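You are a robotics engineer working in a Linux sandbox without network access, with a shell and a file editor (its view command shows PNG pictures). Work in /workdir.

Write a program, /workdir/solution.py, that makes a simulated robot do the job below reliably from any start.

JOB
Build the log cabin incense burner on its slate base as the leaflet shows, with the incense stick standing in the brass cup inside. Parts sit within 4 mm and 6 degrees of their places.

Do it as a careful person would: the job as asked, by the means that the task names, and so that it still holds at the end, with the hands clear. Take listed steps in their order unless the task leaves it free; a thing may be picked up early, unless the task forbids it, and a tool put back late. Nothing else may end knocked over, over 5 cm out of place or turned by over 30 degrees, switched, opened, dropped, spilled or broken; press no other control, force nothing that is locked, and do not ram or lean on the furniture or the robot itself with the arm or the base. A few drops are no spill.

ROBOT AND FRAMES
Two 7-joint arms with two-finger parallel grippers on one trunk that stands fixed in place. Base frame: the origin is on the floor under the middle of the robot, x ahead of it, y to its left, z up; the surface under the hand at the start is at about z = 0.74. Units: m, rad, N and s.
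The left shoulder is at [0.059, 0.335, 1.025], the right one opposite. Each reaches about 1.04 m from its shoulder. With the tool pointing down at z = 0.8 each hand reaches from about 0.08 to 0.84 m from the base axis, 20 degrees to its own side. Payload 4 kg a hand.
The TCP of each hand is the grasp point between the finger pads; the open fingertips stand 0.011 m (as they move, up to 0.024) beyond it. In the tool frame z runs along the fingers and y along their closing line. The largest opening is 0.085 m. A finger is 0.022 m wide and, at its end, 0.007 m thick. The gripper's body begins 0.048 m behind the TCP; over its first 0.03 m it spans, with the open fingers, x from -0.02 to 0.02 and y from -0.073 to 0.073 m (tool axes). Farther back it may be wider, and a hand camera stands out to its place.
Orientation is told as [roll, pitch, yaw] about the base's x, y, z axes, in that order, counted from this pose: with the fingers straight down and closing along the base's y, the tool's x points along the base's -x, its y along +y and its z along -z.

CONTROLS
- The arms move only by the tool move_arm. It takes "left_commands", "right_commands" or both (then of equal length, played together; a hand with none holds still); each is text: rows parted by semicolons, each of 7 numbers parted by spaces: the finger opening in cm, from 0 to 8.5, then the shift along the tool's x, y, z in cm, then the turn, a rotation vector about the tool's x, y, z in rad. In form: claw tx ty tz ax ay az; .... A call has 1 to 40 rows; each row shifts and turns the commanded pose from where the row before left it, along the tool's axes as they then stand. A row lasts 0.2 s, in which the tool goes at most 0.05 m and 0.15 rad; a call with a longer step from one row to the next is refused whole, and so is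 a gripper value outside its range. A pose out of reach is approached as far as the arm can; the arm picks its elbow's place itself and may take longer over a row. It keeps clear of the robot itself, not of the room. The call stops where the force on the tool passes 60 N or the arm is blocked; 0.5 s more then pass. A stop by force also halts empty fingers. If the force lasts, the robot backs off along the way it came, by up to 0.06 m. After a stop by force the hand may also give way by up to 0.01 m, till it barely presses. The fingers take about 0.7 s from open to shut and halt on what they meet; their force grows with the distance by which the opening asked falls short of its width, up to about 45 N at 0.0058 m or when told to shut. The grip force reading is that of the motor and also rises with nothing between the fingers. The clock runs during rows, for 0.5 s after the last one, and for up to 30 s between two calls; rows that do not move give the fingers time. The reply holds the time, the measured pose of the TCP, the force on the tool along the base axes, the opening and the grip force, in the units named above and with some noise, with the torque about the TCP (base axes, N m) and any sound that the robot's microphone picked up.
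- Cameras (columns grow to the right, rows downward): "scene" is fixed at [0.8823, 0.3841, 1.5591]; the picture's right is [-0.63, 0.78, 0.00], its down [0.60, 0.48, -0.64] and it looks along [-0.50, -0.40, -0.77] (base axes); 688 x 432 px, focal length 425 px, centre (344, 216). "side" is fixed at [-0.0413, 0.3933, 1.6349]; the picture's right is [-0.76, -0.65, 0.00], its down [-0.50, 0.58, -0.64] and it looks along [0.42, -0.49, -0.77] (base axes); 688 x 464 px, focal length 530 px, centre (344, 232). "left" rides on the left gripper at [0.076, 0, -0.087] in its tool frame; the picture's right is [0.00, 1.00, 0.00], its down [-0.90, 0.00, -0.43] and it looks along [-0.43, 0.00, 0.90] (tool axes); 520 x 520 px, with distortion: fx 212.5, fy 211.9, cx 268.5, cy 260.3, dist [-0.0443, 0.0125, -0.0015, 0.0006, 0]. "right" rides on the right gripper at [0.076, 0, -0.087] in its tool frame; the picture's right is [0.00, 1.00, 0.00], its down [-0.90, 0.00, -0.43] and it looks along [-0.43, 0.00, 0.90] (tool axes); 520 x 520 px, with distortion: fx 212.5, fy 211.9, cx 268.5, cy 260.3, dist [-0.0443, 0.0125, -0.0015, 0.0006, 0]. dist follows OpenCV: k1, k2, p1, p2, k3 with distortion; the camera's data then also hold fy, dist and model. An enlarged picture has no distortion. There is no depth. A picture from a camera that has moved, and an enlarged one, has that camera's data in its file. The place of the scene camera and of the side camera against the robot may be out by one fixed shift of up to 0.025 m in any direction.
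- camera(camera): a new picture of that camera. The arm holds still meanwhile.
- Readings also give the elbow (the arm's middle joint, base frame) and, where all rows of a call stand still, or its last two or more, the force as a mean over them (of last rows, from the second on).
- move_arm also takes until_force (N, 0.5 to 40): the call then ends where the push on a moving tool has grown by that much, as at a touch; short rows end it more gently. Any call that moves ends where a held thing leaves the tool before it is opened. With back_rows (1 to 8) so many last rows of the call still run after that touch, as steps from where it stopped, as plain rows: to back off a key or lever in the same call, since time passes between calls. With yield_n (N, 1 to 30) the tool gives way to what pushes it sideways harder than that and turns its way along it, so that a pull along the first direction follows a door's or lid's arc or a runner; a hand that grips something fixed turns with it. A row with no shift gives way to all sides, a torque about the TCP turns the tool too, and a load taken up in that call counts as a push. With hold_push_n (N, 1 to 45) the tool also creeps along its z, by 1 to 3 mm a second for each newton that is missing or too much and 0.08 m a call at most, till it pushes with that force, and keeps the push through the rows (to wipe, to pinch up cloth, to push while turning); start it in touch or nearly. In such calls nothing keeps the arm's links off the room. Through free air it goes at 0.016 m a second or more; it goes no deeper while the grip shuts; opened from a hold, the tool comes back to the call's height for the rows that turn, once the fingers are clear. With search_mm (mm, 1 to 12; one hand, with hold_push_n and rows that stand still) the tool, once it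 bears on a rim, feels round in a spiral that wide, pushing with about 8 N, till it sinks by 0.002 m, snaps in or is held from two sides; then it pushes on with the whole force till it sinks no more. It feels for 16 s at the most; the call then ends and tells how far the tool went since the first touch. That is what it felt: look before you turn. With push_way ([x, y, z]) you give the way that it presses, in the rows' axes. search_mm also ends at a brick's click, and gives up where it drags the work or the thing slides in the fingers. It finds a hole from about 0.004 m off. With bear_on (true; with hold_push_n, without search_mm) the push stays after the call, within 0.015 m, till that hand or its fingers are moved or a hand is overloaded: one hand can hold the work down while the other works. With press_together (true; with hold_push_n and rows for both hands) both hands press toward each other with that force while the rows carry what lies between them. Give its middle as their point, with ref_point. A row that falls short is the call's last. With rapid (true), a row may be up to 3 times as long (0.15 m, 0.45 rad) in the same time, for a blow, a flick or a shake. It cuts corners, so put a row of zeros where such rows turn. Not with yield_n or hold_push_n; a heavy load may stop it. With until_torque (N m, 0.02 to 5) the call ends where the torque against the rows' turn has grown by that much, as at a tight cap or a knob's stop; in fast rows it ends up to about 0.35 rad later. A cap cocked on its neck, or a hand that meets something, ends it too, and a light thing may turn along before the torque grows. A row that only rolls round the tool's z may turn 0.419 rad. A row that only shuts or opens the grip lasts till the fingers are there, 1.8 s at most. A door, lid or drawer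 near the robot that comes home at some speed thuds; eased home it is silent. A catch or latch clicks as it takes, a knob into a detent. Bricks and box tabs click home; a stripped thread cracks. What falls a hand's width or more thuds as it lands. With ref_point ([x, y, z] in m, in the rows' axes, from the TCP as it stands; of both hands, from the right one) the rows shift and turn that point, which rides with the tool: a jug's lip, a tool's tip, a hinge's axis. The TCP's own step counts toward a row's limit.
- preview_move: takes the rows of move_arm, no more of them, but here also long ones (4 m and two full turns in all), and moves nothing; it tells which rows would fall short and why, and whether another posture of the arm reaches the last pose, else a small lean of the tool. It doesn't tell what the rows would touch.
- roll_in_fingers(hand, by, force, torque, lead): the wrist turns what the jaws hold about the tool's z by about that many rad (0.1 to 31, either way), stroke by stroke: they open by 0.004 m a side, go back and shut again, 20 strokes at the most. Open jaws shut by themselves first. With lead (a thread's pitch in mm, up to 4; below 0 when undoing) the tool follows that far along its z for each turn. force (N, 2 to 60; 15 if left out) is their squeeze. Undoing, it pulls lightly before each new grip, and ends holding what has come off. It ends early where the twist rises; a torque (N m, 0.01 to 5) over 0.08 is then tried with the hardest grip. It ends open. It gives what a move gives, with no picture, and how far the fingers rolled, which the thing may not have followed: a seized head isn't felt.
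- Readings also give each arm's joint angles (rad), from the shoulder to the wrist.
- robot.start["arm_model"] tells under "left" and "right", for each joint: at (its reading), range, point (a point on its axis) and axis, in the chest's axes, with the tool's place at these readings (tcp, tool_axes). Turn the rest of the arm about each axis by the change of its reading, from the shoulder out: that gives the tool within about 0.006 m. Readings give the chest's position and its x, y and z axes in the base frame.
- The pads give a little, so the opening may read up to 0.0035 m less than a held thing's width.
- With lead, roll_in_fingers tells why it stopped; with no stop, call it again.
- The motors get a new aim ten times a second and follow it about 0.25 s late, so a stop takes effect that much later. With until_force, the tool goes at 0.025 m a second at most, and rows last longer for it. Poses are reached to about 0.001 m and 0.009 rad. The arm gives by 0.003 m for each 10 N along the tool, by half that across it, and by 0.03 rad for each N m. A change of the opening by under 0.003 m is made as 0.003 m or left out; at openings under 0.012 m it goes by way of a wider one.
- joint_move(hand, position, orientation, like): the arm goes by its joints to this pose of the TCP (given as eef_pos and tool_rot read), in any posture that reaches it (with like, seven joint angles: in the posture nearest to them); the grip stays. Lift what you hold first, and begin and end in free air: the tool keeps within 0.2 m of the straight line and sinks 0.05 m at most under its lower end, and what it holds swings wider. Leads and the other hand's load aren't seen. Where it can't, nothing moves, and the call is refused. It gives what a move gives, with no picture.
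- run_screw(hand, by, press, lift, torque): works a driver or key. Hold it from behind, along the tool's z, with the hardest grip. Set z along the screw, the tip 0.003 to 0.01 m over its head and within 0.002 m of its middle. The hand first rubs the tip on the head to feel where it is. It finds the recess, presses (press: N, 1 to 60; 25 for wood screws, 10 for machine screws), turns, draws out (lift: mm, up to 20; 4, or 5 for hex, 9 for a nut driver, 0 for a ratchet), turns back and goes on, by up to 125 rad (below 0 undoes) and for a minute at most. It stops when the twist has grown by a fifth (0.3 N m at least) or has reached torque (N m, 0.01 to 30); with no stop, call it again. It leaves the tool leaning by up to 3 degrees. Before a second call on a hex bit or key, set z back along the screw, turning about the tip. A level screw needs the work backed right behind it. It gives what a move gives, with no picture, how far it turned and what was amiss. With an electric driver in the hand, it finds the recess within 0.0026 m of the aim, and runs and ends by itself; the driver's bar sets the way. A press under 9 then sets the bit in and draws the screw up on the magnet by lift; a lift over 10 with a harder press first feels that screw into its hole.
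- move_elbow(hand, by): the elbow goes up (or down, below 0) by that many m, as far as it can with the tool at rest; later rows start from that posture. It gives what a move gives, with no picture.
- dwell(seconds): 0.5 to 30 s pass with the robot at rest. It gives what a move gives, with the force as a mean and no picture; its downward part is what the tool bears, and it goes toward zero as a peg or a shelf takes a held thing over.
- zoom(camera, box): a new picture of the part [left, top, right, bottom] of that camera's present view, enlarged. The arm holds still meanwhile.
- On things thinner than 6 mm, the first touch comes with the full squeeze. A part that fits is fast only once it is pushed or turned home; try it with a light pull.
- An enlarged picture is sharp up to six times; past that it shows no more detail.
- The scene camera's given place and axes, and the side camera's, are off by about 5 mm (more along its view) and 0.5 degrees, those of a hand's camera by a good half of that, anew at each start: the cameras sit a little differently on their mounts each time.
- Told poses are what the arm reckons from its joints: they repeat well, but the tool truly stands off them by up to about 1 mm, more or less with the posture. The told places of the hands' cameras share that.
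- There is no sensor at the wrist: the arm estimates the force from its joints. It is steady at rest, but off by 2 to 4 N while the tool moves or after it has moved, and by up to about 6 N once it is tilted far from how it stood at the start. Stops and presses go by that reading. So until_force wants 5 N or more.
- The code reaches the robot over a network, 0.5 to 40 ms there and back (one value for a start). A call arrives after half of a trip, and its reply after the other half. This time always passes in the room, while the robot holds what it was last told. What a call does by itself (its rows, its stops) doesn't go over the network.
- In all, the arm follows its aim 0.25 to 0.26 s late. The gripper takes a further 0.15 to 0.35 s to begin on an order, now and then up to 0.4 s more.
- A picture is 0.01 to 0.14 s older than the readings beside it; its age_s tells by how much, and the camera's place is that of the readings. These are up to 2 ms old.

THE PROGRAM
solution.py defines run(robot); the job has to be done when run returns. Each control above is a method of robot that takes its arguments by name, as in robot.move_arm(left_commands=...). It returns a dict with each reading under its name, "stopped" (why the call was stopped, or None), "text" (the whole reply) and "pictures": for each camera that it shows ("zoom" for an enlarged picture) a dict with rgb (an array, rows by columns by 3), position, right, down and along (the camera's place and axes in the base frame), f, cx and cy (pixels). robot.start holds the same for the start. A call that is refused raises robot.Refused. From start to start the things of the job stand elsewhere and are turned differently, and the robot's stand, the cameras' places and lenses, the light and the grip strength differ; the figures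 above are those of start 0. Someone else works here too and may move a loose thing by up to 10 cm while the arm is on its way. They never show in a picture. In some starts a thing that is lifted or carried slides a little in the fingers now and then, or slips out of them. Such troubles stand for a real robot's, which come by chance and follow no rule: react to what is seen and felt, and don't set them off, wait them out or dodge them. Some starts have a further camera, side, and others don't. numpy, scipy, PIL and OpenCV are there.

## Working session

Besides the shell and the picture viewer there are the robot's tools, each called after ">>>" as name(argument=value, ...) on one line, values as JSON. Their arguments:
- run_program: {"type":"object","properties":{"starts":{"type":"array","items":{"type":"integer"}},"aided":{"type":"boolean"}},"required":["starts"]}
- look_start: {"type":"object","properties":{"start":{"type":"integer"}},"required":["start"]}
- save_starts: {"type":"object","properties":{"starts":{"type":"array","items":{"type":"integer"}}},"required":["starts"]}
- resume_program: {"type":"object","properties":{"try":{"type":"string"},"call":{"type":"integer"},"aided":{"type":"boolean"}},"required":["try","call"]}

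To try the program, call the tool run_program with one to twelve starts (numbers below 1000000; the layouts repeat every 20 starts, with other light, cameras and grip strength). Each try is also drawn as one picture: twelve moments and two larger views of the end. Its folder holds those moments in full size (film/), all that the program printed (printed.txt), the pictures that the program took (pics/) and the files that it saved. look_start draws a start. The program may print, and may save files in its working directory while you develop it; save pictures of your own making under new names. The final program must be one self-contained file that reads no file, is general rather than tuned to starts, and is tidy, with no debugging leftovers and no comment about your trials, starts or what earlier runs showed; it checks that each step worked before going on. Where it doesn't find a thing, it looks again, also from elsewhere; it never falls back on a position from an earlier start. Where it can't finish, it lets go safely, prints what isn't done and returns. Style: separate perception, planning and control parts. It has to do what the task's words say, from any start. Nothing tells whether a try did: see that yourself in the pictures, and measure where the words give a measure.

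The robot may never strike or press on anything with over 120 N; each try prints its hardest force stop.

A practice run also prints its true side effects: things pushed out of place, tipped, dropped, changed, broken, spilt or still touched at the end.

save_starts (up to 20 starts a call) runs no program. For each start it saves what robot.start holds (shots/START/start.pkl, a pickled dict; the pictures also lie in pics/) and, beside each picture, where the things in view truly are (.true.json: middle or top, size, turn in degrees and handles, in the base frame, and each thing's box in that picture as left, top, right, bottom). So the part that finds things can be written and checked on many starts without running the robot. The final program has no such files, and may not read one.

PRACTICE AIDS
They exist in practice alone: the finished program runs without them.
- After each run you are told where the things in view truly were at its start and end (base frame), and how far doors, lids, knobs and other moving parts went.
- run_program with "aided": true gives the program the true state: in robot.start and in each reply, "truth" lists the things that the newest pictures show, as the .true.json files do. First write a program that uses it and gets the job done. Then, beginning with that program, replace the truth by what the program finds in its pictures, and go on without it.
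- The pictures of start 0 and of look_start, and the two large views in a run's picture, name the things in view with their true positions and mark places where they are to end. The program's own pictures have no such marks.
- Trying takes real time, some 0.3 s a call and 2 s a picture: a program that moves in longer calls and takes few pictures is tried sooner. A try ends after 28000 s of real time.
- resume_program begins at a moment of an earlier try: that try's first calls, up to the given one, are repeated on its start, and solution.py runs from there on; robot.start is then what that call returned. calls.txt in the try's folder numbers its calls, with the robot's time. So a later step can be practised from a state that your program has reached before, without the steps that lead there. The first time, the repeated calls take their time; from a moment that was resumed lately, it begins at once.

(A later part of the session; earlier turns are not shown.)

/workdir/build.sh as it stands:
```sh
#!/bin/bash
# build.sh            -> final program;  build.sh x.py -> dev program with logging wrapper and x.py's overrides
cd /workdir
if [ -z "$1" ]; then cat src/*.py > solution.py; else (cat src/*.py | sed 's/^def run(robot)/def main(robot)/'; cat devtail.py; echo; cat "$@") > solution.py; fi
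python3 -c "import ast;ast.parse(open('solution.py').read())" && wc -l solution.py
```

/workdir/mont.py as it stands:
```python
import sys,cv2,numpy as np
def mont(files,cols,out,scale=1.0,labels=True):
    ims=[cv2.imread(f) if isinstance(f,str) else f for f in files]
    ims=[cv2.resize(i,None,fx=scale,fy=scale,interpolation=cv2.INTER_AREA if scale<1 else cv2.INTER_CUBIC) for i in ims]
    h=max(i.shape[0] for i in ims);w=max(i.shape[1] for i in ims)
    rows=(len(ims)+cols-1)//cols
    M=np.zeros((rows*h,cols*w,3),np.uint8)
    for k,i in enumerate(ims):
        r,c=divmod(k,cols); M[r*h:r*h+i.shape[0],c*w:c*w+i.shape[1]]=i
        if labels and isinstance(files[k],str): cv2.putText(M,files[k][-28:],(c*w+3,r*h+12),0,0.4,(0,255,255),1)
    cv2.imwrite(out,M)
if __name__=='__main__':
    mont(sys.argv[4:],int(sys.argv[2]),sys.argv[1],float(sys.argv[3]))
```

```bash
cd /workdir && cat devtail.py x_trace.py && cat dev.py | head -120 && ./build.sh x_trace.py
```

```text
# ---- development wrapper ----
import pickle, time, json
class Logged:
    def __init__(self, robot):
        self._r = robot; self.Refused = robot.Refused; self.start = robot.start; self.log = []; self.truth = robot.start.get('truth')
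        self.add('start', {}, robot.start); self.t0 = time.time(); self.now = 0
    def add(self, name, kw, r):
        c = dict(r); c['pictures'] = {k: {**p, 'rgb': cv2.imencode('.png', np.asarray(p['rgb']), [cv2.IMWRITE_PNG_COMPRESSION, 1])[1]} for k, p in r.get('pictures', {}).items()}
        self.log.append((name, kw, c))
        if r.get('truth') is not None: self.truth = r['truth']
        self.now = r.get('time_s', getattr(self, 'now', 0))
    def __getattr__(self, name):
        def call(**kw):
            r = getattr(self._r, name)(**kw); self.add(name, kw, r); return r
        return call
def run(robot):
    global LOG
    LOG = Logged(robot)
    try: main(LOG)
    finally:
        pickle.dump(LOG.log, open('log.pkl', 'wb')); print('END t=%.0f real=%.0f cpu=%.0f calls=%d' % (LOG.now, time.time() - LOG.t0, time.process_time(), len(LOG.log) - 1))
import traceback
TRACE = open('trace.txt', 'w')
def say(*a): TRACE.write('%6.1f #%d ' % (LOG.now, len(LOG.log) - 1) + ' '.join(str(x) for x in a) + '\n'); TRACE.flush()
def v(a, k=1000, n=1): return '[' + ' '.join('%.*f' % (n, x * k) for x in np.ravel(a)) + ']'
KN = {id(k.solid): k.name for k in (BASE, LEAFLET, *PARTS)}
_fit = fit_shape
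def fit_shape(pictures, shape, guess, others=(), frame=None, doubt=ON_TABLE, reaches=(10, 4, 1.5), eye=None):
    f = _fit(pictures, shape, guess, others, frame, doubt, reaches, eye)
    if not QUIET:
        F = (pose() if frame is None else frame)[:3, :3]; c = shape[0][0].middle
        say('   fit', KN.get(id(shape[0][0])), 's%.2f' % f.score, 'd', v(F.T @ (apply(f.pose, c) - apply(guess, c))), v(F.T @ turn_vector(f.pose[:3, :3] @ guess[:3, :3].T), 57.3), 'at', v(apply(f.pose, c), n=0), 'sd', v(f.doubt[:3], n=2), *(['eye', v(eye.error)] if eye else []))
    return f
QUIET = False
_search = search
def search(*a, **k):
    global QUIET
    QUIET = True
    try: r = _search(*a, **k)
    finally: QUIET = False
    say('search', *['%s %.2f %s%s;' % (f.kind.name, f.score, v(f.pose[:2, 3], n=0), '' if abs(f.pose[2, 2]) > 0.99 else ' tilt%.0f' % np.degrees(np.arccos(f.pose[2, 2]))) for f in r]); return r
_plan = plan_move
def plan_move(*a, **k):
    p = _plan(*a, **k)
    say('PLAN', *((p.part.kind.name, p.side, 'at', v(p.part.pose[:3, 3], n=0), 'lean %.0f' % np.degrees(np.arctan2(p.grip.tool[2, 0], -p.grip.tool[2, 2])), 'open %.0f cost %.1f' % (p.opening * 1000, p.cost)) if p else ['none'])); return p
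_move = Arm.move
def move(self, path, *a, **k):
    ok = _move(self, path, *a, **k)
    if not ok or 'until_force' in k or distance(self.tool, path[-1]) > 0.0015:
        say('  move', self.side, ok, self.stopped, 'left', v(path[-1][:3, 3] - self.tool[:3, 3]), '%.1fdeg' % np.degrees(angle(self.tool, path[-1])), 'F', v(self.force, 1), 'gap %.1f sq %.0f' % (self.gap * 1000, self.squeeze), *([] if ok else [[l for l in LOG.log[-1][2]['text'].split('\n') if not l.startswith(('left_', 'right_', 'chest', 'time'))]]))
    return ok
Arm.move = move
_fingers = Arm.set_fingers
def set_fingers(self, o):
    _fingers(self, o); say('  fingers %.1f -> gap %.1f sq %.0f' % (o * 1000, self.gap * 1000, self.squeeze), 'F', v(self.force, 1))
Arm.set_fingers = set_fingers
_tinit = Trouble.__init__
def tinit(self, *a): _tinit(self, *a); say('TROUBLE', *a)
Trouble.__init__ = tinit
_main = main
def main(robot):
    try: _main(robot)
    except Exception: say(traceback.format_exc()); print(traceback.format_exc()[-400:])
import glob,pickle,sys,json,time
exec(''.join(open(f).read() for f in sorted(glob.glob('/workdir/src/*.py'))))
from mont import mont
def bgr(rgb): return cv2.cvtColor(np.ascontiguousarray(rgb).astype(np.uint8),cv2.COLOR_RGB2BGR)
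TN={'slate base':BASE,'incense stick':STICK,'short notched log':SHORT_LOG,'long notched log':LONG_LOG,'cabin gable':GABLE,'cabin doorway':DOORWAY,'cabin roof':ROOF,'stone chimney':CHIMNEY,'log cabin leaflet':LEAFLET}
def true_finds(things):
    return [Find(TN[t['name']],pose(t['centre'])@about('z',t['yaw'])@pose(-TN[t['name']].solid.middle),1) for t in things if t['name'] in TN]
def pose_err(kind,A,B):
    return min((distance(A@S@pose(kind.solid.middle),B@pose(kind.solid.middle))*1000+(0 if kind is STICK else angle(A@S,B)*57.3),distance(A@S@pose(kind.solid.middle),B@pose(kind.solid.middle))*1000,0 if kind is STICK else angle(A@S,B)*57.3) for S in kind.symmetries)[1:]
def toolof(r,s): return pose(r[s+'_eef_pos'],Rotation.from_euler('xyz',r[s+'_tool_rot']).as_matrix()@np.diag([-1.,1,-1]))
def log_pictures(L):
    st=L[0][2]; eyes={s:Eye(st['pictures'][s],toolof(st,s)) for s in('left','right')}; out=[]; last=st
    for n,k,r in L:
        if 'time_s' in r: last=r
        if n=='zoom' and k['camera'] in eyes:
            p=Picture(r['pictures']['zoom'],eyes[k['camera']],last[k['camera']+'_finger_gap']); p.side=k['camera']; p.truth=r.get('truth'); p.t=last['time_s']; out.append(p)
    return eyes,out
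def draw(p,bodies,col=(0,255,255)):
    im=bgr(p.rgb).copy()
    for b in bodies:
        try: px=outline(p,[b],[o for o in bodies if o is not b],900)[1]
        except Exception as e: continue
        for u,v in px: cv2.circle(im,(int(u),int(v)),0,col,-1)
    return im
def all_true(i):
    seen={}
    for f in sorted(glob.glob(f'/workdir/shots/{i}/pics/*.true.json')):
        for t in json.load(open(f))['things']: seen[(t['name'],tuple(t['centre']))]=t
    return list(seen.values())
def load_log(run):
    L=pickle.load(open(glob.glob(f'/workdir/runs/{run}*/log.pkl')[0] if not run.endswith('pkl') else run,'rb'))
    for _,_,r in L:
        for p in r['pictures'].values(): p['rgb']=cv2.imdecode(p['rgb'],1)
    return L
np.set_printoptions(linewidth=200,suppress=True)
def log_truth(L):
    seen={}
    for _,_,r in L:
        for t in r.get('truth') or []: seen[(t['name'],tuple(t['centre']))]=t
    return true_finds(seen.values())
def survey_log(run):
    L=load_log(run); eyes,P=log_pictures(L); truth=log_truth(L)
    if run.startswith('008'): P=P[1::3]
    tb=[t for t in truth if t.kind is BASE][0].pose
    for s,e in eyes.items():
        mine=[p for p in P if p.side==s]; p=[q for q in mine if q.f<210][1 if run.startswith('007') else 0]
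        g=np.dstack(np.meshgrid(np.arange(.4,.7,.005),np.arange(-.3,.3,.005),[0.74])).reshape(-1,3); px=p.project(g); px=px[p.holds(px)]
        e.white=table_colour(p.sample(px[None])[0])
        f=fit_shape(mine,BASE.shape,tb,eye=e,reaches=(12,6,3,1.5,1.2))
    return P,truth,Find(BASE,f.pose,1)
def colour_samples(p,bodies,rng,n=400):
    u,v=np.meshgrid(np.arange(0,520,4)+.5,np.arange(0,520,4)+.5); px=np.c_[u.ravel(),v.ravel()]; r=p.rays(px); o=p.camera[:3,3]
    d,_,m,w=cast_all(bodies,o,r); X=o+r*((0.74-o[2])/np.minimum(r[:,2],-1e-3))[:,None]
    m=np.where((w<0)&~((X[:,0]>.38)&(X[:,0]<.75)&(np.abs(X[:,1])<.45)),-1,m).reshape(u.shape); m[p.clear_of_hand()[::4,::4]<.5]=-1
    out=[]
    for k in range(9):
        e=cv2.erode((m==k).astype(np.uint8),np.ones((3,3) if k not in(OLIVE,STONE,RED) or p.f>210 else (2,2)))>0
        c=p.rgb[::4,::4][e]
        if len(c): out.append((k,c[rng.permutation(len(c))[:n]],p.eye.white))
    return out
def colour_report(data):
  for k,n in enumerate('TABLE WOOD SLATE GREEN RED OLIVE STONE BRASS BLACK PAPER'.split()):
    D=[(c,t) for kk,c,t in data if kk==k]
    if not D: continue
    f=np.vstack([np.log((c+6)/(t+6)) for c,t in D]);u=f[:,0]-f[:,1];v=f[:,2]-f[:,1];l=f.mean(1)
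    odds=np.hstack([material_odds(c,t) for c,t in D]); print(n,len(f),np.round(odds.mean(1),2),end='\n   ')
    for a in np.arange(-2.4,0.6,0.3):
        s=(l>=a)&(l<a+0.3)
        if s.mean()>0.015: print('[%.2f %d%% u%.2f/%.3f v%.2f/%.3f]'%(a+.15,100*s.mean(),np.median(u[s]),1.48*np.median(np.abs(u[s]-np.median(u[s]))),np.median(v[s]),1.48*np.median(np.abs(v[s]-np.median(v[s])))),end=' ')
    print()
1309 solution.py
```

>>> run_program(starts=[0,4,5,6], aided=true)

```text
start 0: the program ran to its end; ended at 69 s after 37 calls; force stops 0; side effects: none; picture: runs/010_start0/film.png
truly, at the start (base frame, m): slate base middle [0.531, -0.054, 0.754], turned -95.0 degrees; incense stick middle [0.321, -0.001, 0.755], turned 43.0 degrees; short notched log middle [0.254, -0.284, 0.753], turned -74.0 degrees; long notched log middle [0.272, 0.312, 0.753], turned -79.0 degrees; short notched log middle [0.376, -0.32, 0.753], turned 35.0 degrees; long notched log middle [0.35, 0.298, 0.753], turned -84.0 degrees; short notched log middle [0.468, -0.514, 0.753], turned 17.0 degrees; long notched log middle [0.414, 0.238, 0.753], turned -91.0 degrees; short notched log middle [0.319, -0.121, 0.753], turned -2.0 degrees; long notched log middle [0.463, 0.228, 0.753], turned -93.0 degrees; cabin gable middle [0.535, 0.234, 0.772], turned -85.0 degrees; cabin gable middle [0.614, 0.242, 0.772], turned -103.0 degrees; cabin doorway middle [0.359, 0.109, 0.768], turned 119.0 degrees; cabin roof middle [0.572, -0.286, 0.786], turned -178.0 degrees; stone chimney middle [0.249, 0.051, 0.757], turned 133.0 degrees; log cabin leaflet middle [0.799, -0.04, 0.873], turned -90.0 degrees
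truly, at the end (base frame, m): slate base middle [0.531, -0.054, 0.754], turned -95.0 degrees; incense stick middle [0.32, 0.0, 0.756], turned 71.0 degrees; short notched log middle [0.254, -0.284, 0.753], turned -74.0 degrees; long notched log middle [0.272, 0.312, 0.753], turned -79.0 degrees; short notched log middle [0.376, -0.32, 0.753], turned 35.0 degrees; long notched log middle [0.35, 0.298, 0.753], turned -84.0 degrees; short notched log middle [0.468, -0.514, 0.753], turned 17.0 degrees; long notched log middle [0.414, 0.238, 0.753], turned -91.0 degrees; short notched log middle [0.319, -0.121, 0.753], turned -2.0 degrees; long notched log middle [0.463, 0.228, 0.753], turned -93.0 degrees; cabin gable middle [0.535, 0.234, 0.772], turned -85.0 degrees; cabin gable middle [0.614, 0.242, 0.772], turned -103.0 degrees; cabin doorway middle [0.359, 0.109, 0.768], turned 119.0 degrees; cabin roof middle [0.572, -0.286, 0.786], turned -178.0 degrees; stone chimney middle [0.249, 0.051, 0.757], turned 133.0 degrees
 ~~~~~~~~~~^^^^^^^^^^^
  File "solution.py", line 1204, in place
    self.travel(arm, tool_at(goal.entry + 0.02 * UP), [(kind.solid, held)])
    ~~~~~~~~~~~^^^^^^^^^^^^^^^^^^^^^^^^^^^^^^^^^^^^^^^^^^^^^^^^^^^^^^^^^^^^
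  File "solution.py", line 1096, in travel
    raise Trouble(f"the {arm.side} arm did not get to where it was sent")
<run_path>.Trouble: the left arm did not get to where it was sent

END t=69 real=114 cpu=9 calls=37

start 4: the program ran to its end; ended at 210 s after 168 calls; force stops 0; side effects: none; picture: runs/010_start4/film.png
truly, at the start (base frame, m): slate base middle [0.538, 0.041, 0.754], turned -76.0 degrees; incense stick middle [0.305, -0.09, 0.755], turned -21.0 degrees; short notched log middle [0.415, -0.154, 0.753], turned 0.0 degrees; long notched log middle [0.289, 0.355, 0.753], turned -87.0 degrees; short notched log middle [0.387, -0.222, 0.753], turned -6.0 degrees; long notched log middle [0.429, 0.341, 0.753], turned -80.0 degrees; short notched log middle [0.403, -0.307, 0.753], turned -170.0 degrees; long notched log middle [0.353, 0.383, 0.753], turned 87.0 degrees; short notched log middle [0.452, -0.433, 0.753], turned -91.0 degrees; long notched log middle [0.714, 0.2, 0.753], turned 89.0 degrees; cabin gable middle [0.598, 0.268, 0.772], turned 79.0 degrees; cabin gable middle [0.605, 0.471, 0.772], turned -152.0 degrees; cabin doorway middle [0.375, -0.084, 0.768], turned 139.0 degrees; cabin roof middle [0.599, -0.264, 0.786], turned -90.0 degrees; stone chimney middle [0.361, -0.018, 0.757], turned 99.0 degrees; log cabin leaflet middle [0.857, 0.054, 0.873], turned -90.0 degrees
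truly, at the end (base frame, m): slate base middle [0.538, 0.041, 0.754], turned -76.0 degrees; incense stick middle [0.552, 0.044, 0.774], turned -1.0 degrees; short notched log middle [0.568, -0.025, 0.769], turned 13.0 degrees; long notched log middle [0.289, 0.355, 0.753], turned -87.0 degrees; short notched log middle [0.535, 0.111, 0.769], turned 13.0 degrees; long notched log middle [0.503, 0.032, 0.782], turned -76.0 degrees; short notched log middle [0.568, -0.025, 0.795], turned -167.0 degrees; long notched log middle [0.6, 0.054, 0.808], turned 103.0 degrees; short notched log middle [0.535, 0.111, 0.795], turned 13.0 degrees; long notched log middle [0.6, 0.055, 0.782], turned 104.0 degrees; cabin gable middle [0.598, 0.268, 0.772], turned 79.0 degrees; cabin gable middle [0.605, 0.471, 0.772], turned -152.0 degrees; cabin doorway middle [0.375, -0.084, 0.768], turned 139.0 degrees; cabin roof middle [0.599, -0.264, 0.786], turned -90.0 degrees; stone chimney middle [0.361, -0.018, 0.757], turned 99.0 degrees; log cabin leaflet middle [0.857, 0.054, 0.873], turned -90.0 degrees
the short log is not where it was
no way to move the long log
END t=210 real=429 cpu=16 calls=168

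start 5: the program ran to its end; ended at 363 s after 276 calls; force stops 0; side effects: none; picture: runs/010_start5/film.png
truly, at the start (base frame, m): slate base middle [0.538, -0.089, 0.754], turned -92.0 degrees; incense stick middle [0.299, 0.088, 0.755], turned 25.0 degrees; short notched log middle [0.334, -0.138, 0.753], turned 165.0 degrees; long notched log middle [0.291, 0.252, 0.753], turned -84.0 degrees; short notched log middle [0.329, -0.248, 0.753], turned -11.0 degrees; long notched log middle [0.342, 0.23, 0.753], turned -90.0 degrees; short notched log middle [0.272, -0.461, 0.753], turned -100.0 degrees; long notched log middle [0.41, 0.232, 0.753], turned -89.0 degrees; short notched log middle [0.38, -0.452, 0.753], turned 89.0 degrees; long notched log middle [0.462, 0.219, 0.753], turned -90.0 degrees; cabin gable middle [0.533, 0.267, 0.772], turned -93.0 degrees; cabin gable middle [0.604, 0.181, 0.772], turned 111.0 degrees; cabin doorway middle [0.235, 0.255, 0.768], turned 92.0 degrees; cabin roof middle [0.544, -0.361, 0.786], turned -100.0 degrees; stone chimney middle [0.382, -0.055, 0.757], turned -67.0 degrees; log cabin leaflet middle [0.787, 0.063, 0.873], turned -84.0 degrees
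truly, at the end (base frame, m): slate base middle [0.538, -0.089, 0.754], turned -92.0 degrees; incense stick middle [0.552, -0.089, 0.774], turned -18.0 degrees; short notched log middle [0.555, -0.019, 0.769], turned 178.0 degrees; long notched log middle [0.502, -0.088, 0.808], turned -92.0 degrees; short notched log middle [0.55, -0.159, 0.769], turned -2.0 degrees; long notched log middle [0.603, -0.091, 0.808], turned -92.0 degrees; short notched log middle [0.55, -0.159, 0.795], turned -2.0 degrees; long notched log middle [0.603, -0.091, 0.782], turned -92.0 degrees; short notched log middle [0.555, -0.019, 0.795], turned 178.0 degrees; long notched log middle [0.503, -0.088, 0.782], turned -92.0 degrees; cabin gable middle [0.555, -0.019, 0.84], turned 178.0 degrees; cabin gable middle [0.55, -0.159, 0.84], turned -2.0 degrees; cabin doorway middle [0.473, -0.087, 0.784], turned -91.0 degrees; cabin roof middle [0.553, -0.09, 0.861], turned -92.0 degrees; stone chimney middle [0.553, -0.09, 0.91], turned -92.0 degrees
the fingers did not take the incense stick
the fingers did not take the incense stick
END t=364 real=752 cpu=22 calls=276

start 6: the program ran to its end; ended at 333 s after 260 calls; force stops 0; side effects: none; picture: runs/010_start6/film.png
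truly, at the start (base frame, m): slate base middle [0.506, 0.064, 0.754], turned 13.0 degrees; incense stick middle [0.519, -0.117, 0.755], turned -152.0 degrees; short notched log middle [0.357, -0.425, 0.753], turned -153.0 degrees; long notched log middle [0.293, 0.383, 0.753], turned -91.0 degrees; short notched log middle [0.313, -0.158, 0.753], turned 3.0 degrees; long notched log middle [0.343, 0.348, 0.753], turned -88.0 degrees; short notched log middle [0.332, -0.249, 0.753], turned 2.0 degrees; long notched log middle [0.408, 0.382, 0.753], turned -86.0 degrees; short notched log middle [0.296, -0.321, 0.753], turned 2.0 degrees; long notched log middle [0.476, 0.344, 0.753], turned -97.0 degrees; cabin gable middle [0.572, 0.309, 0.772], turned 96.0 degrees; cabin gable middle [0.717, 0.307, 0.772], turned 94.0 degrees; cabin doorway middle [0.267, -0.009, 0.768], turned 173.0 degrees; cabin roof middle [0.546, -0.252, 0.786], turned -87.0 degrees; stone chimney middle [0.306, 0.055, 0.757], turned -135.0 degrees; log cabin leaflet middle [0.791, -0.039, 0.873], turned -89.0 degrees
truly, at the end (base frame, m): slate base middle [0.506, 0.064, 0.754], turned 13.0 degrees; incense stick middle [0.503, 0.076, 0.774], turned -147.0 degrees; short notched log middle [0.435, 0.062, 0.795], turned -77.0 degrees; long notched log middle [0.493, 0.126, 0.808], turned -167.0 degrees; short notched log middle [0.572, 0.092, 0.769], turned 103.0 degrees; long notched log middle [0.515, 0.028, 0.808], turned -167.0 degrees; short notched log middle [0.435, 0.062, 0.769], turned -78.0 degrees; long notched log middle [0.492, 0.126, 0.782], turned -167.0 degrees; short notched log middle [0.572, 0.092, 0.795], turned 103.0 degrees; long notched log middle [0.514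, 0.028, 0.782], turned -167.0 degrees; cabin gable middle [0.573, 0.093, 0.84], turned 103.0 degrees; cabin gable middle [0.436, 0.062, 0.84], turned 103.0 degrees; cabin doorway middle [0.521, -0.001, 0.784], turned 13.0 degrees; cabin roof middle [0.504, 0.077, 0.861], turned 13.0 degrees; stone chimney middle [0.505, 0.077, 0.91], turned -167.0 degrees
END t=333 real=700 cpu=22 calls=260
```

```bash
cd /workdir && cat runs/010_start0/trace.txt | cut -c1-420; echo ======; cat runs/010_start6/trace.txt | cut -c1-200 | head -90
```

```text
   4.6 #1   move left True None left [1.0 -0.4 -1.4] 0.4deg F [-0.1 1.8 1.9] gap 85.2 sq 0
   7.0 #3 search slate base 0.97 [546 -60];
  19.9 #9    fit slate base s0.98 d [-2.3 4.3 0.2] [0.0 -0.0 0.1] at [530 -54 753] sd [0.04 0.06 0.23] eye [-0.4 -1.6 -5.5 2.0 2.5 -0.7]
  33.8 #17   move left True None left [1.7 0.9 2.4] 0.4deg F [-1.3 3.0 0.7] gap 85.2 sq 0
  33.8 #18 search slate base 0.97 [542 -49];
  46.7 #24    fit slate base s0.98 d [2.7 -5.0 0.4] [0.0 -0.0 0.1] at [531 -53 755] sd [0.04 0.06 0.23] eye [-1.9 -2.1 -2.5 -3.7 -4.3 -4.7]
  52.0 #27   move left True None left [1.0 -0.6 -1.2] 0.2deg F [-1.0 -0.7 1.9] gap 85.2 sq 0
  54.4 #30 search short log 0.97 [376 -320]; short log 0.95 [467 -514]; roof 0.91 [571 -286]; doorway 0.90 [359 109]; short log 0.90 [321 -121]; gable 0.92 [614 242]; gable 0.87 [536 233]; incense stick 0.83 [322 -1]; long log 0.82 [273 313]; long log 0.80 [463 229]; long log 0.78 [350 298]; chimney 0.70 [250 51]; long log 0.69 [415 237]; short log 0.70 [254 -284]; leaflet 0.55 [799 -39];
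  54.4 #30 PLAN incense stick left at [322 -1 740] lean 0 open 28 cost 0.6
  63.3 #31   move left True None left [-0.7 -1.2 2.6] 0.2deg F [-1.2 0.1 2.2] gap 28.5 sq 0
  63.3 #32    fit incense stick s0.97 d [-0.6 0.5 0.0] [0.0 -0.0 -1.3] at [321 -0 755] sd [0.09 0.11 0.28]
  64.7 #34    fit incense stick s0.98 d [-0.1 -0.4 -0.1] [0.0 -0.0 -0.2] at [321 -1 755] sd [0.11 0.14 0.26]
  66.3 #35   move left True None left [0.5 0.0 0.2] 0.1deg F [-1.2 1.2 2.5] gap 28.5 sq 0
  67.8 #36   fingers 12.2 -> gap 13.5 sq 45 F [-1.0 1.5 2.0]
  69.0 #37   move left False stopped in row 4 (left hand): the held thing left the tool; the commanded pose is now the measured one left [220.8 -52.9 2.1] 21.1deg F [0.4 0.8 0.8] gap 12.0 sq 0 ["left joints allow a turn about the tool's z of: [4.014, -3.84]", 'stopped in row 4 (left hand): the held thing left the tool; the commanded pose is now the measured one']
  69.0 #37 TROUBLE the left arm did not get to where it was sent
  69.0 #37 Traceback (most recent call last):
  File "solution.py", line 1308, in main
    try: _main(robot)
         ~~~~~^^^^^^^
  File "solution.py", line 1243, in main
    Builder(robot).build()
    ~~~~~~~~~~~~~~~~~~~~^^
  File "solution.py", line 1235, in build
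    self.place(arm, plan)
    ~~~~~~~~~~^^^^^^^^^^^
  File "solution.py", line 1204, in place
    self.travel(arm, tool_at(goal.entry + 0.02 * UP), [(kind.solid, held)])
    ~~~~~~~~~~~^^^^^^^^^^^^^^^^^^^^^^^^^^^^^^^^^^^^^^^^^^^^^^^^^^^^^^^^^^^^
  File "solution.py", line 1096, in travel
    raise Trouble(f"the {arm.side} arm did not get to where it was sent")
<run_path>.Trouble: the left arm did not get to where it was sent

======
   6.9 #3 search slate base 0.94 [503 85];
  19.8 #9    fit slate base s0.98 d [-0.4 -7.3 -0.4] [0.0 0.0 -0.0] at [505 64 755] sd [0.06 0.04 0.23] eye [-2.0 2.7 1.3 -3.6 -6.2 -3.9]
  25.1 #12   move right True None left [1.3 -0.7 0.0] 0.4deg F [0.8 -0.4 0.7] gap 85.3 sq 0
  29.7 #16   move right True None left [-0.1 -1.4 -0.7] 0.2deg F [0.6 0.9 0.7] gap 85.3 sq 0
  33.6 #17   move left True None left [1.9 0.7 4.0] 0.4deg F [0.0 0.4 0.4] gap 85.3 sq 0
  33.6 #18 search slate base 0.96 [503 78];
  46.2 #24    fit slate base s0.97 d [-1.1 -1.7 -0.4] [0.0 0.0 -0.3] at [505 63 755] sd [0.06 0.04 0.24] eye [-3.3 -1.9 0.0 0.1 4.2 7.2]
  53.7 #30 search short log 0.95 [357 -425]; roof 0.96 [545 -252]; gable 0.93 [571 308]; short log 0.95 [333 -249]; short log 0.92 [312 -158]; gable 0.94 [716 305]; long log 0.92 [476 344]; doorway 0.
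  53.7 #30 PLAN incense stick left at [520 -117 740] lean 0 open 28 cost 0.6
  62.8 #31   move left True None left [-1.5 -0.6 0.7] 0.2deg F [0.9 -1.5 0.7] gap 27.5 sq 0
  62.8 #32    fit incense stick s0.97 d [-1.2 -1.0 -0.1] [0.0 -0.0 0.9] at [518 -118 755] sd [0.05 0.13 0.28]
  64.2 #34    fit incense stick s0.97 d [-0.0 0.2 -0.1] [-0.0 -0.0 -2.2] at [518 -118 755] sd [0.06 0.21 0.28]
  65.7 #35   move left True None left [0.3 0.6 0.8] 0.3deg F [0.4 -1.2 -0.1] gap 27.5 sq 0
  66.8 #36   fingers 12.2 -> gap 13.6 sq 20 F [0.5 -1.2 0.1]
  69.3 #37   move left True None left [1.2 -1.1 0.6] 0.4deg F [0.3 -0.2 0.6] gap 13.6 sq 34
  69.3 #38    fit incense stick s0.76 d [-1.7 -0.7 0.9] [0.7 0.9 0.1] at [500 78 866] sd [0.80 0.14 0.75]
  69.3 #38    fit incense stick s0.76 d [-1.1 -0.8 0.0] [0.4 0.1 0.0] at [500 78 867] sd [0.42 0.11 0.41]
  69.3 #39    fit slate base s0.95 d [-0.1 -0.3 -0.2] [-0.0 -0.0 -0.0] at [505 62 755] sd [0.09 0.07 0.13]
  71.0 #40   move left True None left [-1.7 -0.2 0.7] 0.4deg F [0.2 -1.6 0.7] gap 13.6 sq 34
  71.0 #41    fit incense stick s0.76 d [-0.4 0.0 0.5] [-0.0 0.6 0.0] at [502 76 788] sd [0.79 0.14 0.72]
  71.0 #41    fit incense stick s0.76 d [-0.1 0.0 0.0] [-0.0 0.2 0.0] at [502 76 788] sd [0.43 0.11 0.40]
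  71.0 #42    fit slate base s0.93 d [-0.0 0.6 -0.2] [-0.0 -0.0 -0.0] at [505 63 755] sd [0.11 0.07 0.12]
  72.5 #43   move left True None left [-1.3 -0.3 0.0] 0.3deg F [-0.5 0.3 1.4] gap 13.6 sq 34
  73.7 #44   fingers 22.0 -> gap 22.3 sq 0 F [-0.4 0.3 1.3]
  75.2 #46    fit slate base s0.96 d [-0.0 -0.4 -0.1] [-0.0 0.0 0.0] at [505 63 754] sd [0.10 0.07 0.14]
  75.2 #46    fit incense stick s0.74 d [1.3 -1.5 2.3] [1.2 -4.4 0.0] at [504 75 776] sd [0.50 1.37 1.96]
  75.2 #46 PLAN short log left at [312 -158 752] lean 0 open 40 cost 0.9
  78.5 #47   move left True None left [-1.1 0.7 2.1] 0.4deg F [1.4 -0.1 0.0] gap 40.3 sq 0
  78.5 #48    fit short log s0.94 d [-0.6 -1.4 0.4] [-0.0 0.0 0.1] at [312 -159 753] sd [0.15 0.04 0.24]
  79.8 #50    fit short log s0.99 d [-0.3 -0.3 0.7] [-0.0 0.0 -0.0] at [312 -160 753] sd [0.17 0.04 0.19]
  81.6 #51   move left True None left [-0.5 0.2 -0.7] 0.3deg F [-0.2 -1.0 1.9] gap 40.3 sq 0
  83.3 #52   fingers 20.0 -> gap 26.1 sq 20 F [-0.5 -1.1 2.4]
  87.4 #53   move left True None left [-0.7 -0.2 1.5] 0.4deg F [0.7 1.2 1.6] gap 26.1 sq 20
  87.4 #54    fit short log s0.96 d [1.2 -0.7 0.2] [1.1 -0.0 0.2] at [570 91 863] sd [0.12 0.22 0.36]
  87.4 #54    fit short log s0.96 d [1.2 -0.7 0.2] [0.2 -0.0 0.1] at [570 91 863] sd [0.12 0.08 0.28]
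  87.4 #55    fit slate base s0.94 d [0.3 0.2 0.5] [0.1 -0.1 0.0] at [506 63 755] sd [0.09 0.09 0.16]
  89.1 #57    fit short log s0.98 d [0.0 0.0 -0.4] [0.6 -0.1 0.0] at [570 92 791] sd [0.12 0.21 0.30]
  89.1 #57    fit short log s0.98 d [0.0 0.1 -0.3] [0.1 -0.1 0.0] at [570 92 791] sd [0.12 0.08 0.28]
  89.1 #58    fit slate base s0.95 d [0.1 -0.2 -0.1] [0.1 -0.0 0.0] at [506 63 755] sd [0.09 0.08 0.13]
  90.9 #59   move left True None left [-0.2 -0.8 -0.6] 0.4deg F [-0.1 -1.0 3.7] gap 26.1 sq 20
  92.0 #60   fingers 34.0 -> gap 34.5 sq 0 F [-0.6 -1.9 0.7]
  93.5 #62    fit slate base s0.95 d [0.0 0.1 0.1] [0.0 -0.1 0.0] at [506 63 755] sd [0.09 0.08 0.15]
  93.5 #62    fit short log s0.98 d [0.2 0.0 2.3] [1.7 0.2 -0.0] at [571 92 772] sd [0.10 0.19 0.61]
  93.5 #62 PLAN short log left at [333 -249 754] lean 0 open 40 cost 1.5
  97.5 #64    fit short log s0.98 d [-1.6 -1.3 -0.1] [0.0 0.0 -0.0] at [332 -251 754] sd [0.14 0.04 0.21]
  98.8 #66    fit short log s0.96 d [-0.3 -0.1 -0.2] [0.0 -0.0 -0.0] at [331 -251 754] sd [0.15 0.04 0.19]
 100.6 #67   move left True None left [-0.7 0.0 0.0] 0.3deg F [-0.1 -1.4 2.0] gap 40.3 sq 0
 101.9 #68   fingers 20.0 -> gap 26.1 sq 20 F [-0.2 -1.4 2.0]
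 105.4 #70    fit short log s0.95 d [0.4 -0.7 -0.2] [0.9 -0.1 -0.1] at [432 60 865] sd [0.12 0.22 0.37]
 105.4 #70    fit short log s0.95 d [0.3 -0.6 -0.0] [0.2 -0.1 -0.2] at [432 60 865] sd [0.12 0.08 0.28]
 105.4 #71    fit slate base s0.92 d [-0.9 -0.2 -0.4] [-0.0 0.1 -0.1] at [505 63 755] sd [0.09 0.08 0.15]
 107.1 #72   move left True None left [-2.1 -0.6 -0.2] 0.2deg F [-0.3 -1.8 0.2] gap 26.1 sq 20
 107.1 #73    fit short log s0.97 d [0.1 -0.1 -0.2] [0.7 0.2 -0.0] at [434 61 789] sd [0.11 0.20 0.30]
 107.1 #73    fit short log s0.97 d [0.1 -0.1 -0.1] [0.1 0.1 -0.0] at [434 61 789] sd [0.11 0.08 0.28]
 107.1 #74    fit slate base s0.89 d [0.4 0.6 -0.1] [-0.1 0.1 -0.0] at [505 63 754] sd [0.09 0.07 0.11]
 108.9 #75   move left True None left [-1.3 0.1 -1.0] 0.4deg F [-0.2 -1.0 4.1] gap 26.1 sq 20
 110.0 #76   fingers 34.0 -> gap 34.5 sq 0 F [0.0 -1.1 1.2]
 111.5 #78    fit slate base s0.92 d [-0.2 -0.4 0.4] [0.0 0.1 0.0] at [505 63 755] sd [0.10 0.08 0.14]
 111.5 #78    fit short log s0.97 d [0.0 -0.4 1.1] [-1.7 2.5 -0.5] at [434 60 771] sd [0.08 0.20 0.58]
 111.5 #78 PLAN long log left at [476 344 753] lean 0 open 40 cost 0.5
 117.0 #80    fit long log s0.98 d [0.3 -0.4 0.1] [0.0 0.0 0.1] at [476 343 753] sd [0.05 0.16 0.21]
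 118.4 #82    fit long log s0.99 d [-0.3 -0.0 0.3] [-0.0 0.0 -0.0] at [476 343 754] sd [0.05 0.18 0.22]
 120.2 #83   move left True None left [-0.2 -0.8 0.3] 0.3deg F [-0.1 -2.0 1.0] gap 40.3 sq 0
 122.0 #84   fingers 20.0 -> gap 26.1 sq 20 F [-0.2 -2.0 1.0]
 125.3 #86    fit long log s0.97 d [0.8 -0.8 -0.2] [0.7 0.1 -0.1] at [513 26 865] sd [0.19 0.20 0.35]
 125.3 #86    fit long log s0.97 d [0.8 -0.7 -0.1] [0.1 0.1 -0.1] at [513 26 865] sd [0.19 0.08 0.30]
 125.3 #87    fit slate base s0.91 d [0.6 -0.0 -0.1] [0.0 -0.1 0.0] at [506 63 755] sd [0.07 0.07 0.13]
 127.0 #88   move left True None left [-1.5 -2.5 -0.4] 0.3deg F [-0.5 0.5 1.6] gap 26.1 sq 20
 127.0 #89    fit long log s0.96 d [-0.1 -0.0 -0.7] [0.1 -0.0 -0.1] at [514 28 804] sd [0.18 0.20 0.34]
 127.0 #89    fit long log s0.96 d [-0.1 -0.0 -0.6] [0.0 0.0 -0.1] at [514 28 803] sd [0.18 0.08 0.30]
 127.0 #90    fit slate base s0.96 d [-0.1 -0.1 0.1] [-0.0 0.0 0.0] at [506 63 755] sd [0.07 0.08 0.11]
 128.9 #91   move left True None left [-1.1 -1.4 -0.9] 0.3deg F [0.7 0.2 4.7] gap 26.1 sq 20
 130.0 #92   fingers 34.0 -> gap 34.5 sq 0 F [0.2 0.4 1.5]
 131.5 #94    fit slate base s0.91 d [0.1 0.2 -0.2] [0.0 -0.0 0.0] at [506 63 755] sd [0.07 0.08 0.14]
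 131.5 #94    fit long log s0.99 d [-0.1 -0.5 1.2] [-1.2 -1.2 0.2] at [514 27 783] sd [0.21 0.08 0.59]
 131.5 #94 PLAN long log left at [408 381 753] lean 0 open 40 cost 0.8
 135.0 #96    fit long log s0.81 d [-0.3 -0.0 -0.1] [-0.0 0.0 -0.4] at [408 381 753] sd [0.05 0.16 0.22]
 136.4 #98    fit long log s0.82 d [0.0 0.1 0.3] [0.0 0.0 -0.0] at [408 381 754] sd [0.05 0.18 0.23]
 138.1 #99   move left True None left [0.5 0.2 0.4] 0.3deg F [-0.9 0.7 1.0] gap 40.3 sq 0
 139.2 #100   fingers 20.0 -> gap 26.1 sq 20 F [-0.9 0.7 0.5]
 142.9 #102    fit long log s0.95 d [0.8 -0.8 -0.7] [0.5 -0.4 -0.1] at [491 124 867] sd [0.20 0.20 0.33]
 142.9 #102    fit long log s0.95 d [0.8 -0.8 -0.5] [0.1 -0.2 -0.1] at [491 124 867] sd [0.19 0.08 0.30]
 142.9 #103    fit slate base s0.91 d [-0.1 0.1 0.9] [0.3 0.1 -0.0] at [506 63 756] sd [0.08 0.09 0.16]
 144.7 #104   move left True None left [-1.1 -2.1 0.2] 0.2deg F [-1.1 0.4 0.5] gap 26.1 sq 20
 144.7 #105    fit long log s0.95 d [-0.1 -0.1 -0.4] [0.5 0.1 -0.0] at [492 125 804] sd [0.18 0.20 0.36]
 144.7 #105    fit long log s0.96 d [-0.1 -0.0 -0.3] [0.0 0.1 -0.0] at [492 125 804] sd [0.18 0.08 0.29]
 144.7 #106    fit slate base s0.93 d [0.0 0.1 -0.5] [0.1 0.1 -0.1] at [506 63 755] sd [0.07 0.10 0.14]
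 146.6 #107   move left True None left [-0.6 -1.5 -0.0] 0.2deg F [1.0 -0.5 1.1] gap 26.1 sq 20
 147.7 #108   fingers 34.0 -> gap 34.5 sq 0 F [0.8 -0.5 1.0]
 149.2 #110    fit slate base s0.86 d [-0.0 -0.0 0.1] [0.1 0.0 0.0] at [506 63 755] sd [0.08 0.10 0.17]
```

View /workdir/runs/010_start6/film.png

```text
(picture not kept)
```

```bash
cd /workdir && cat runs/010_start6/trace.txt | cut -c1-160 | tail -n +155 | grep -v "slate base s0.9"; echo =====4; grep -n -B6 -A8 "TROUBLE" runs/010_start4/trace.txt | cut -c1-420; grep search runs/010_start4/trace.txt
```

```text
 225.1 #175    fit long log s0.99 d [0.3 0.0 -1.3] [2.9 0.6 0.2] at [492 126 808] sd [0.24 0.08 0.45]
 225.1 #175 PLAN doorway right at [267 -9 740] lean 0 open 52 cost 2.9
 228.7 #177    fit doorway s0.98 d [-0.8 0.0 -0.4] [-0.0 -0.0 1.5] at [266 -9 768] sd [0.06 0.09 0.22]
 229.8 #179    fit doorway s0.99 d [0.3 -0.2 -0.3] [-0.0 -0.0 -0.0] at [267 -9 768] sd [0.05 0.10 0.18]
 231.5 #180   move right True None left [-0.1 0.3 -0.2] 0.3deg F [-1.3 -0.8 1.4] gap 51.6 sq 0
 233.3 #181   fingers 31.8 -> gap 38.0 sq 20 F [-1.4 -0.7 1.3]
 238.9 #182   move right True None left [0.5 -0.8 -1.2] 0.3deg F [1.1 -0.4 2.5] gap 38.0 sq 20
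 238.9 #183    fit doorway s0.87 d [1.0 -0.1 0.8] [-0.3 2.3 -0.1] at [521 -4 881] sd [0.39 0.29 0.36]
 240.6 #185   move right True None left [-1.2 1.0 0.2] 0.4deg F [-1.3 -0.4 1.1] gap 38.0 sq 20
 240.6 #186    fit doorway s0.98 d [0.5 -0.0 -1.3] [0.2 -3.2 0.2] at [522 -5 797] sd [0.37 0.31 0.33]
 240.6 #187    fit slate base s0.79 d [0.5 -0.1 0.5] [0.1 -0.0 -0.1] at [506 64 756] sd [0.10 0.11 0.17]
 242.2 #188   move right True None left [-0.4 0.1 -0.3] 0.3deg F [-3.0 -0.2 4.2] gap 38.0 sq 20
 243.8 #189   fingers 45.8 -> gap 46.1 sq 0 F [-1.8 -1.1 3.5]
 245.2 #191    fit slate base s0.88 d [-0.5 0.0 -0.3] [0.1 0.0 0.1] at [506 64 755] sd [0.10 0.10 0.18]
 245.2 #191    fit doorway s0.93 d [-0.4 0.3 -0.6] [-1.1 -0.6 0.2] at [520 -1 784] sd [0.13 0.29 0.49]
 245.2 #191 PLAN gable left at [571 308 739] lean 0 open 40 cost 0.8
 248.9 #192   move right True None left [2.3 0.3 1.6] 0.4deg F [0.4 0.9 1.2] gap 46.1 sq 0
 252.6 #193   move left True None left [-0.0 -1.4 -1.2] 0.4deg F [1.1 -0.7 0.2] gap 40.3 sq 0
 252.6 #194    fit gable s0.93 d [0.2 -0.2 0.5] [-0.0 -0.0 0.3] at [572 308 771] sd [0.07 0.08 0.20]
 253.8 #196    fit gable s0.95 d [-0.3 0.2 0.2] [-0.0 -0.0 -0.0] at [571 308 771] sd [0.07 0.07 0.17]
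 256.1 #197   move left True None left [-0.3 0.4 -0.1] 0.1deg F [0.7 -1.5 0.3] gap 40.3 sq 0
 257.1 #198   fingers 20.0 -> gap 26.1 sq 20 F [0.4 -1.5 -0.1]
 259.9 #200    fit gable s0.97 d [1.7 -0.7 0.6] [-0.2 -0.4 -0.0] at [570 92 883] sd [0.16 0.11 0.22]
 259.9 #200    fit gable s0.96 d [1.7 -0.7 0.5] [-0.1 -0.3 0.0] at [570 92 883] sd [0.15 0.10 0.22]
 259.9 #201    fit slate base s0.77 d [0.3 -0.9 -0.5] [-0.1 0.0 0.2] at [506 63 755] sd [0.10 0.11 0.16]
 261.4 #203    fit gable s0.97 d [0.1 -0.0 0.0] [-0.1 -0.1 -0.0] at [571 92 859] sd [0.17 0.10 0.23]
 261.4 #203    fit gable s0.97 d [0.1 0.0 0.0] [-0.1 -0.1 -0.0] at [571 92 859] sd [0.15 0.09 0.20]
 261.4 #204    fit slate base s0.83 d [0.3 0.1 0.1] [-0.1 0.0 0.0] at [506 63 755] sd [0.10 0.09 0.15]
 263.4 #205   move left True None left [-0.4 -1.3 -0.9] 0.3deg F [0.3 -0.9 4.4] gap 26.1 sq 20
 264.5 #206   fingers 34.0 -> gap 33.9 sq 0 F [0.6 -1.9 2.2]
 266.0 #208    fit slate base s0.86 d [-0.0 -0.0 -0.0] [0.0 0.0 -0.1] at [506 63 755] sd [0.10 0.10 0.18]
 266.0 #208    fit gable s0.96 d [0.6 0.3 -0.2] [-0.6 -0.7 0.2] at [573 92 839] sd [0.14 0.11 0.48]
 266.0 #208 PLAN gable left at [716 305 739] lean 0 open 40 cost 0.4
 268.9 #210    fit gable s0.94 d [0.8 0.1 0.6] [-0.0 -0.0 0.2] at [717 305 771] sd [0.07 0.07 0.20]
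 270.1 #212    fit gable s0.94 d [-0.0 0.1 0.5] [-0.0 -0.0 -0.0] at [717 306 772] sd [0.07 0.07 0.17]
 272.4 #213   move left True None left [-0.1 -1.1 0.4] 0.2deg F [0.6 -0.1 0.3] gap 40.0 sq 0
 273.5 #214   fingers 20.0 -> gap 26.1 sq 20 F [0.4 0.1 0.9]
 277.0 #216    fit gable s0.97 d [0.7 -0.6 0.1] [0.0 -0.9 0.1] at [435 60 935] sd [0.16 0.11 0.23]
 277.0 #216    fit gable s0.97 d [0.7 -0.6 0.0] [0.0 -0.8 0.0] at [435 60 935] sd [0.15 0.10 0.21]
 278.9 #219    fit gable s0.96 d [0.0 -0.0 0.2] [-0.1 0.0 0.0] at [435 61 861] sd [0.16 0.11 0.23]
 278.9 #219    fit gable s0.97 d [0.0 -0.0 0.1] [-0.0 0.0 0.0] at [435 61 861] sd [0.15 0.10 0.21]
 278.9 #220    fit slate base s0.85 d [0.1 0.4 0.3] [0.0 -0.0 -0.0] at [506 63 756] sd [0.10 0.08 0.19]
 280.7 #221   move left True None left [-0.4 -1.1 0.0] 0.6deg F [-1.6 -0.9 2.7] gap 26.1 sq 20
 281.8 #222   fingers 34.0 -> gap 33.9 sq 0 F [-1.6 -1.0 3.3]
 283.3 #224    fit gable s0.96 d [0.6 0.4 -2.0] [-0.8 -0.6 0.4] at [436 61 839] sd [0.14 0.12 0.49]
 283.3 #224 PLAN roof right at [545 -252 739] lean 0 open 46 cost 0.9
 291.2 #226   move right True None left [2.2 -0.3 2.6] 0.4deg F [-1.6 1.3 2.0] gap 46.1 sq 0
 291.2 #227    fit slate base s0.85 d [0.2 0.9 -0.1] [-0.1 0.1 -0.1] at [506 64 755] sd [0.10 0.07 0.18]
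 295.0 #229    fit roof s0.95 d [-0.1 0.1 0.8] [-0.0 0.0 0.0] at [545 -252 786] sd [0.06 0.09 0.12]
 296.2 #231    fit roof s0.94 d [0.2 -0.3 -0.0] [-0.0 0.0 -0.1] at [545 -252 786] sd [0.06 0.09 0.12]
 298.5 #232   move right True None left [-0.6 -0.0 -0.0] 0.3deg F [0.7 -0.2 0.9] gap 46.1 sq 0
 300.3 #233   fingers 26.0 -> gap 31.9 sq 20 F [0.4 0.1 1.2]
 304.7 #234   move right True None left [1.0 -0.3 1.9] 0.2deg F [-1.2 -0.8 1.9] gap 31.9 sq 20
 304.7 #235    fit roof s0.93 d [0.6 -0.1 0.0] [0.2 0.2 -0.1] at [503 77 948] sd [0.15 0.11 0.13]
 304.7 #235    fit roof s0.93 d [0.6 -0.2 0.0] [0.1 0.2 -0.1] at [503 77 948] sd [0.15 0.11 0.13]
 304.7 #236    fit slate base s0.00 d [0.0 0.0 0.0] [0.0 0.0 0.0] at [506 64 755] sd [inf inf inf]
 306.4 #237   move right True None left [-1.8 -0.2 0.0] 0.3deg F [-1.2 1.1 -0.4] gap 31.9 sq 20
 306.4 #238    fit roof s0.93 d [-0.0 0.0 -0.1] [-0.0 -0.0 -0.0] at [505 77 886] sd [0.16 0.12 0.13]
 306.4 #238    fit roof s0.93 d [-0.0 0.0 -0.1] [-0.0 -0.0 -0.0] at [505 77 886] sd [0.15 0.11 0.13]
 306.4 #239    fit slate base s0.00 d [0.0 0.0 0.0] [0.0 0.0 0.0] at [506 64 755] sd [inf inf inf]
 308.2 #240   move right True None left [-0.9 -0.2 0.7] 0.3deg F [-0.2 -0.2 0.0] gap 31.9 sq 20
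 309.3 #241   fingers 40.0 -> gap 40.9 sq 0 F [-0.2 0.3 2.4]
 310.8 #243    fit slate base s0.00 d [0.0 0.0 0.0] [0.0 0.0 0.0] at [506 64 755] sd [inf inf inf]
 310.8 #243    fit roof s0.95 d [-0.7 0.1 -2.2] [-0.5 -0.6 0.0] at [503 77 861] sd [0.11 0.06 0.15]
 310.8 #243 PLAN chimney right at [306 54 741] lean 0 open 46 cost 0.3
 314.1 #245    fit chimney s0.95 d [-0.2 1.2 -0.4] [0.0 0.0 0.2] at [306 55 757] sd [0.08 0.08 0.27]
 315.9 #247    fit chimney s0.87 d [-0.1 0.5 -0.7] [0.0 0.0 0.1] at [306 56 757] sd [0.10 0.10 0.21]
 317.9 #248   move right True None left [0.2 -0.4 -0.6] 0.5deg F [-2.2 -0.7 2.7] gap 45.5 sq 0
 319.0 #249   fingers 26.0 -> gap 31.9 sq 19 F [-3.1 -0.2 2.2]
 322.3 #251    fit chimney s0.97 d [1.0 -0.1 1.2] [-0.4 0.4 -0.0] at [505 76 951] sd [0.19 0.07 0.22]
 322.3 #251    fit chimney s0.97 d [1.1 -0.2 1.1] [-0.2 0.4 0.2] at [505 76 951] sd [0.18 0.06 0.20]
 324.0 #254    fit chimney s0.97 d [-0.1 0.0 0.1] [-0.2 0.1 -0.1] at [503 77 931] sd [0.19 0.07 0.22]
 324.0 #254    fit chimney s0.98 d [-0.1 -0.0 0.1] [-0.1 0.1 -0.0] at [503 77 931] sd [0.18 0.06 0.21]
 325.9 #256   move right True None left [-1.2 -0.3 0.3] 0.2deg F [-1.1 0.4 1.7] gap 31.9 sq 19
 327.0 #257   fingers 40.0 -> gap 40.0 sq 0 F [-1.1 0.5 2.4]
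 328.5 #259    fit chimney s0.89 d [0.5 0.2 -1.3] [-0.7 0.3 0.5] at [504 77 909] sd [0.23 0.42 0.45]
=====4
89- 141.0 #110    fit long log s0.99 d [0.9 -0.1 1.7] [0.7 -0.5 0.2] at [504 31 784] sd [0.08 0.20 0.57]
90- 141.0 #110 PLAN short log right at [452 -434 753] lean 0 open 40 cost 1.2
91- 144.8 #111   move left True None left [1.4 0.7 -0.2] 0.4deg F [1.7 -2.1 0.1] gap 34.3 sq 0
92- 147.9 #113    fit short log s0.95 d [0.1 -0.3 0.2] [-0.0 0.0 0.0] at [452 -434 753] sd [0.04 0.13 0.20]
93- 149.3 #115    fit short log s0.36 d [5.2 2.1 0.0] [0.0 -0.0 0.6] at [457 -432 753] sd [0.07 0.56 0.29]
94- 153.6 #119 search short log 0.92 [420 -521];
95: 153.6 #119 TROUBLE the short log is not where it was
96- 153.6 #119 PLAN short log right at [420 -521 753] lean 0 open 40 cost 0.3
97- 156.2 #121    fit short log s0.99 d [0.1 -0.7 0.1] [-0.0 0.0 -0.0] at [420 -521 753] sd [0.04 0.13 0.21]
98- 157.5 #123    fit short log s0.99 d [-0.4 -0.2 0.2] [-0.0 -0.0 0.0] at [420 -522 754] sd [0.04 0.15 0.18]
99- 159.3 #124   move right True None left [0.2 0.3 -0.0] 0.5deg F [1.1 1.1 1.1] gap 39.4 sq 0
100- 161.1 #125   fingers 20.0 -> gap 25.8 sq 16 F [0.0 0.8 1.9]
101- 165.6 #127    fit short log s0.95 d [-0.6 -0.7 -0.1] [0.2 -0.2 0.0] at [534 110 865] sd [0.12 0.20 0.30]
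102- 165.6 #127    fit short log s0.95 d [-0.5 -0.7 -0.2] [0.1 -0.2 0.0] at [534 110 865] sd [0.13 0.08 0.28]
103- 165.6 #128    fit slate base s0.90 d [-0.2 0.5 -0.4] [0.0 -0.0 0.0] at [538 40 755] sd [0.09 0.10 0.16]
   4.9 #3 search slate base 0.95 [553 41];
  30.5 #18 search slate base 0.95 [552 39];
  50.8 #30 search short log 0.98 [387 -223]; short log 0.97 [403 -307]; long log 0.97 [715 198]; long log 0.94 [431 340]; roof 0.93 [598 -265]; gable 0.94 [599 268]; short log 0.92 [452 -434]; doorway 0.90 [375 -85]; short log 0.90 [416 -155]; gable 0.90 [606 470]; incense stick 0.88 [306 -91]; long log 0.84 [354 382]; chimney 0.64 [361 -19]; leaflet 0.62 [858 56];
 153.6 #119 search short log 0.92 [420 -521];
```

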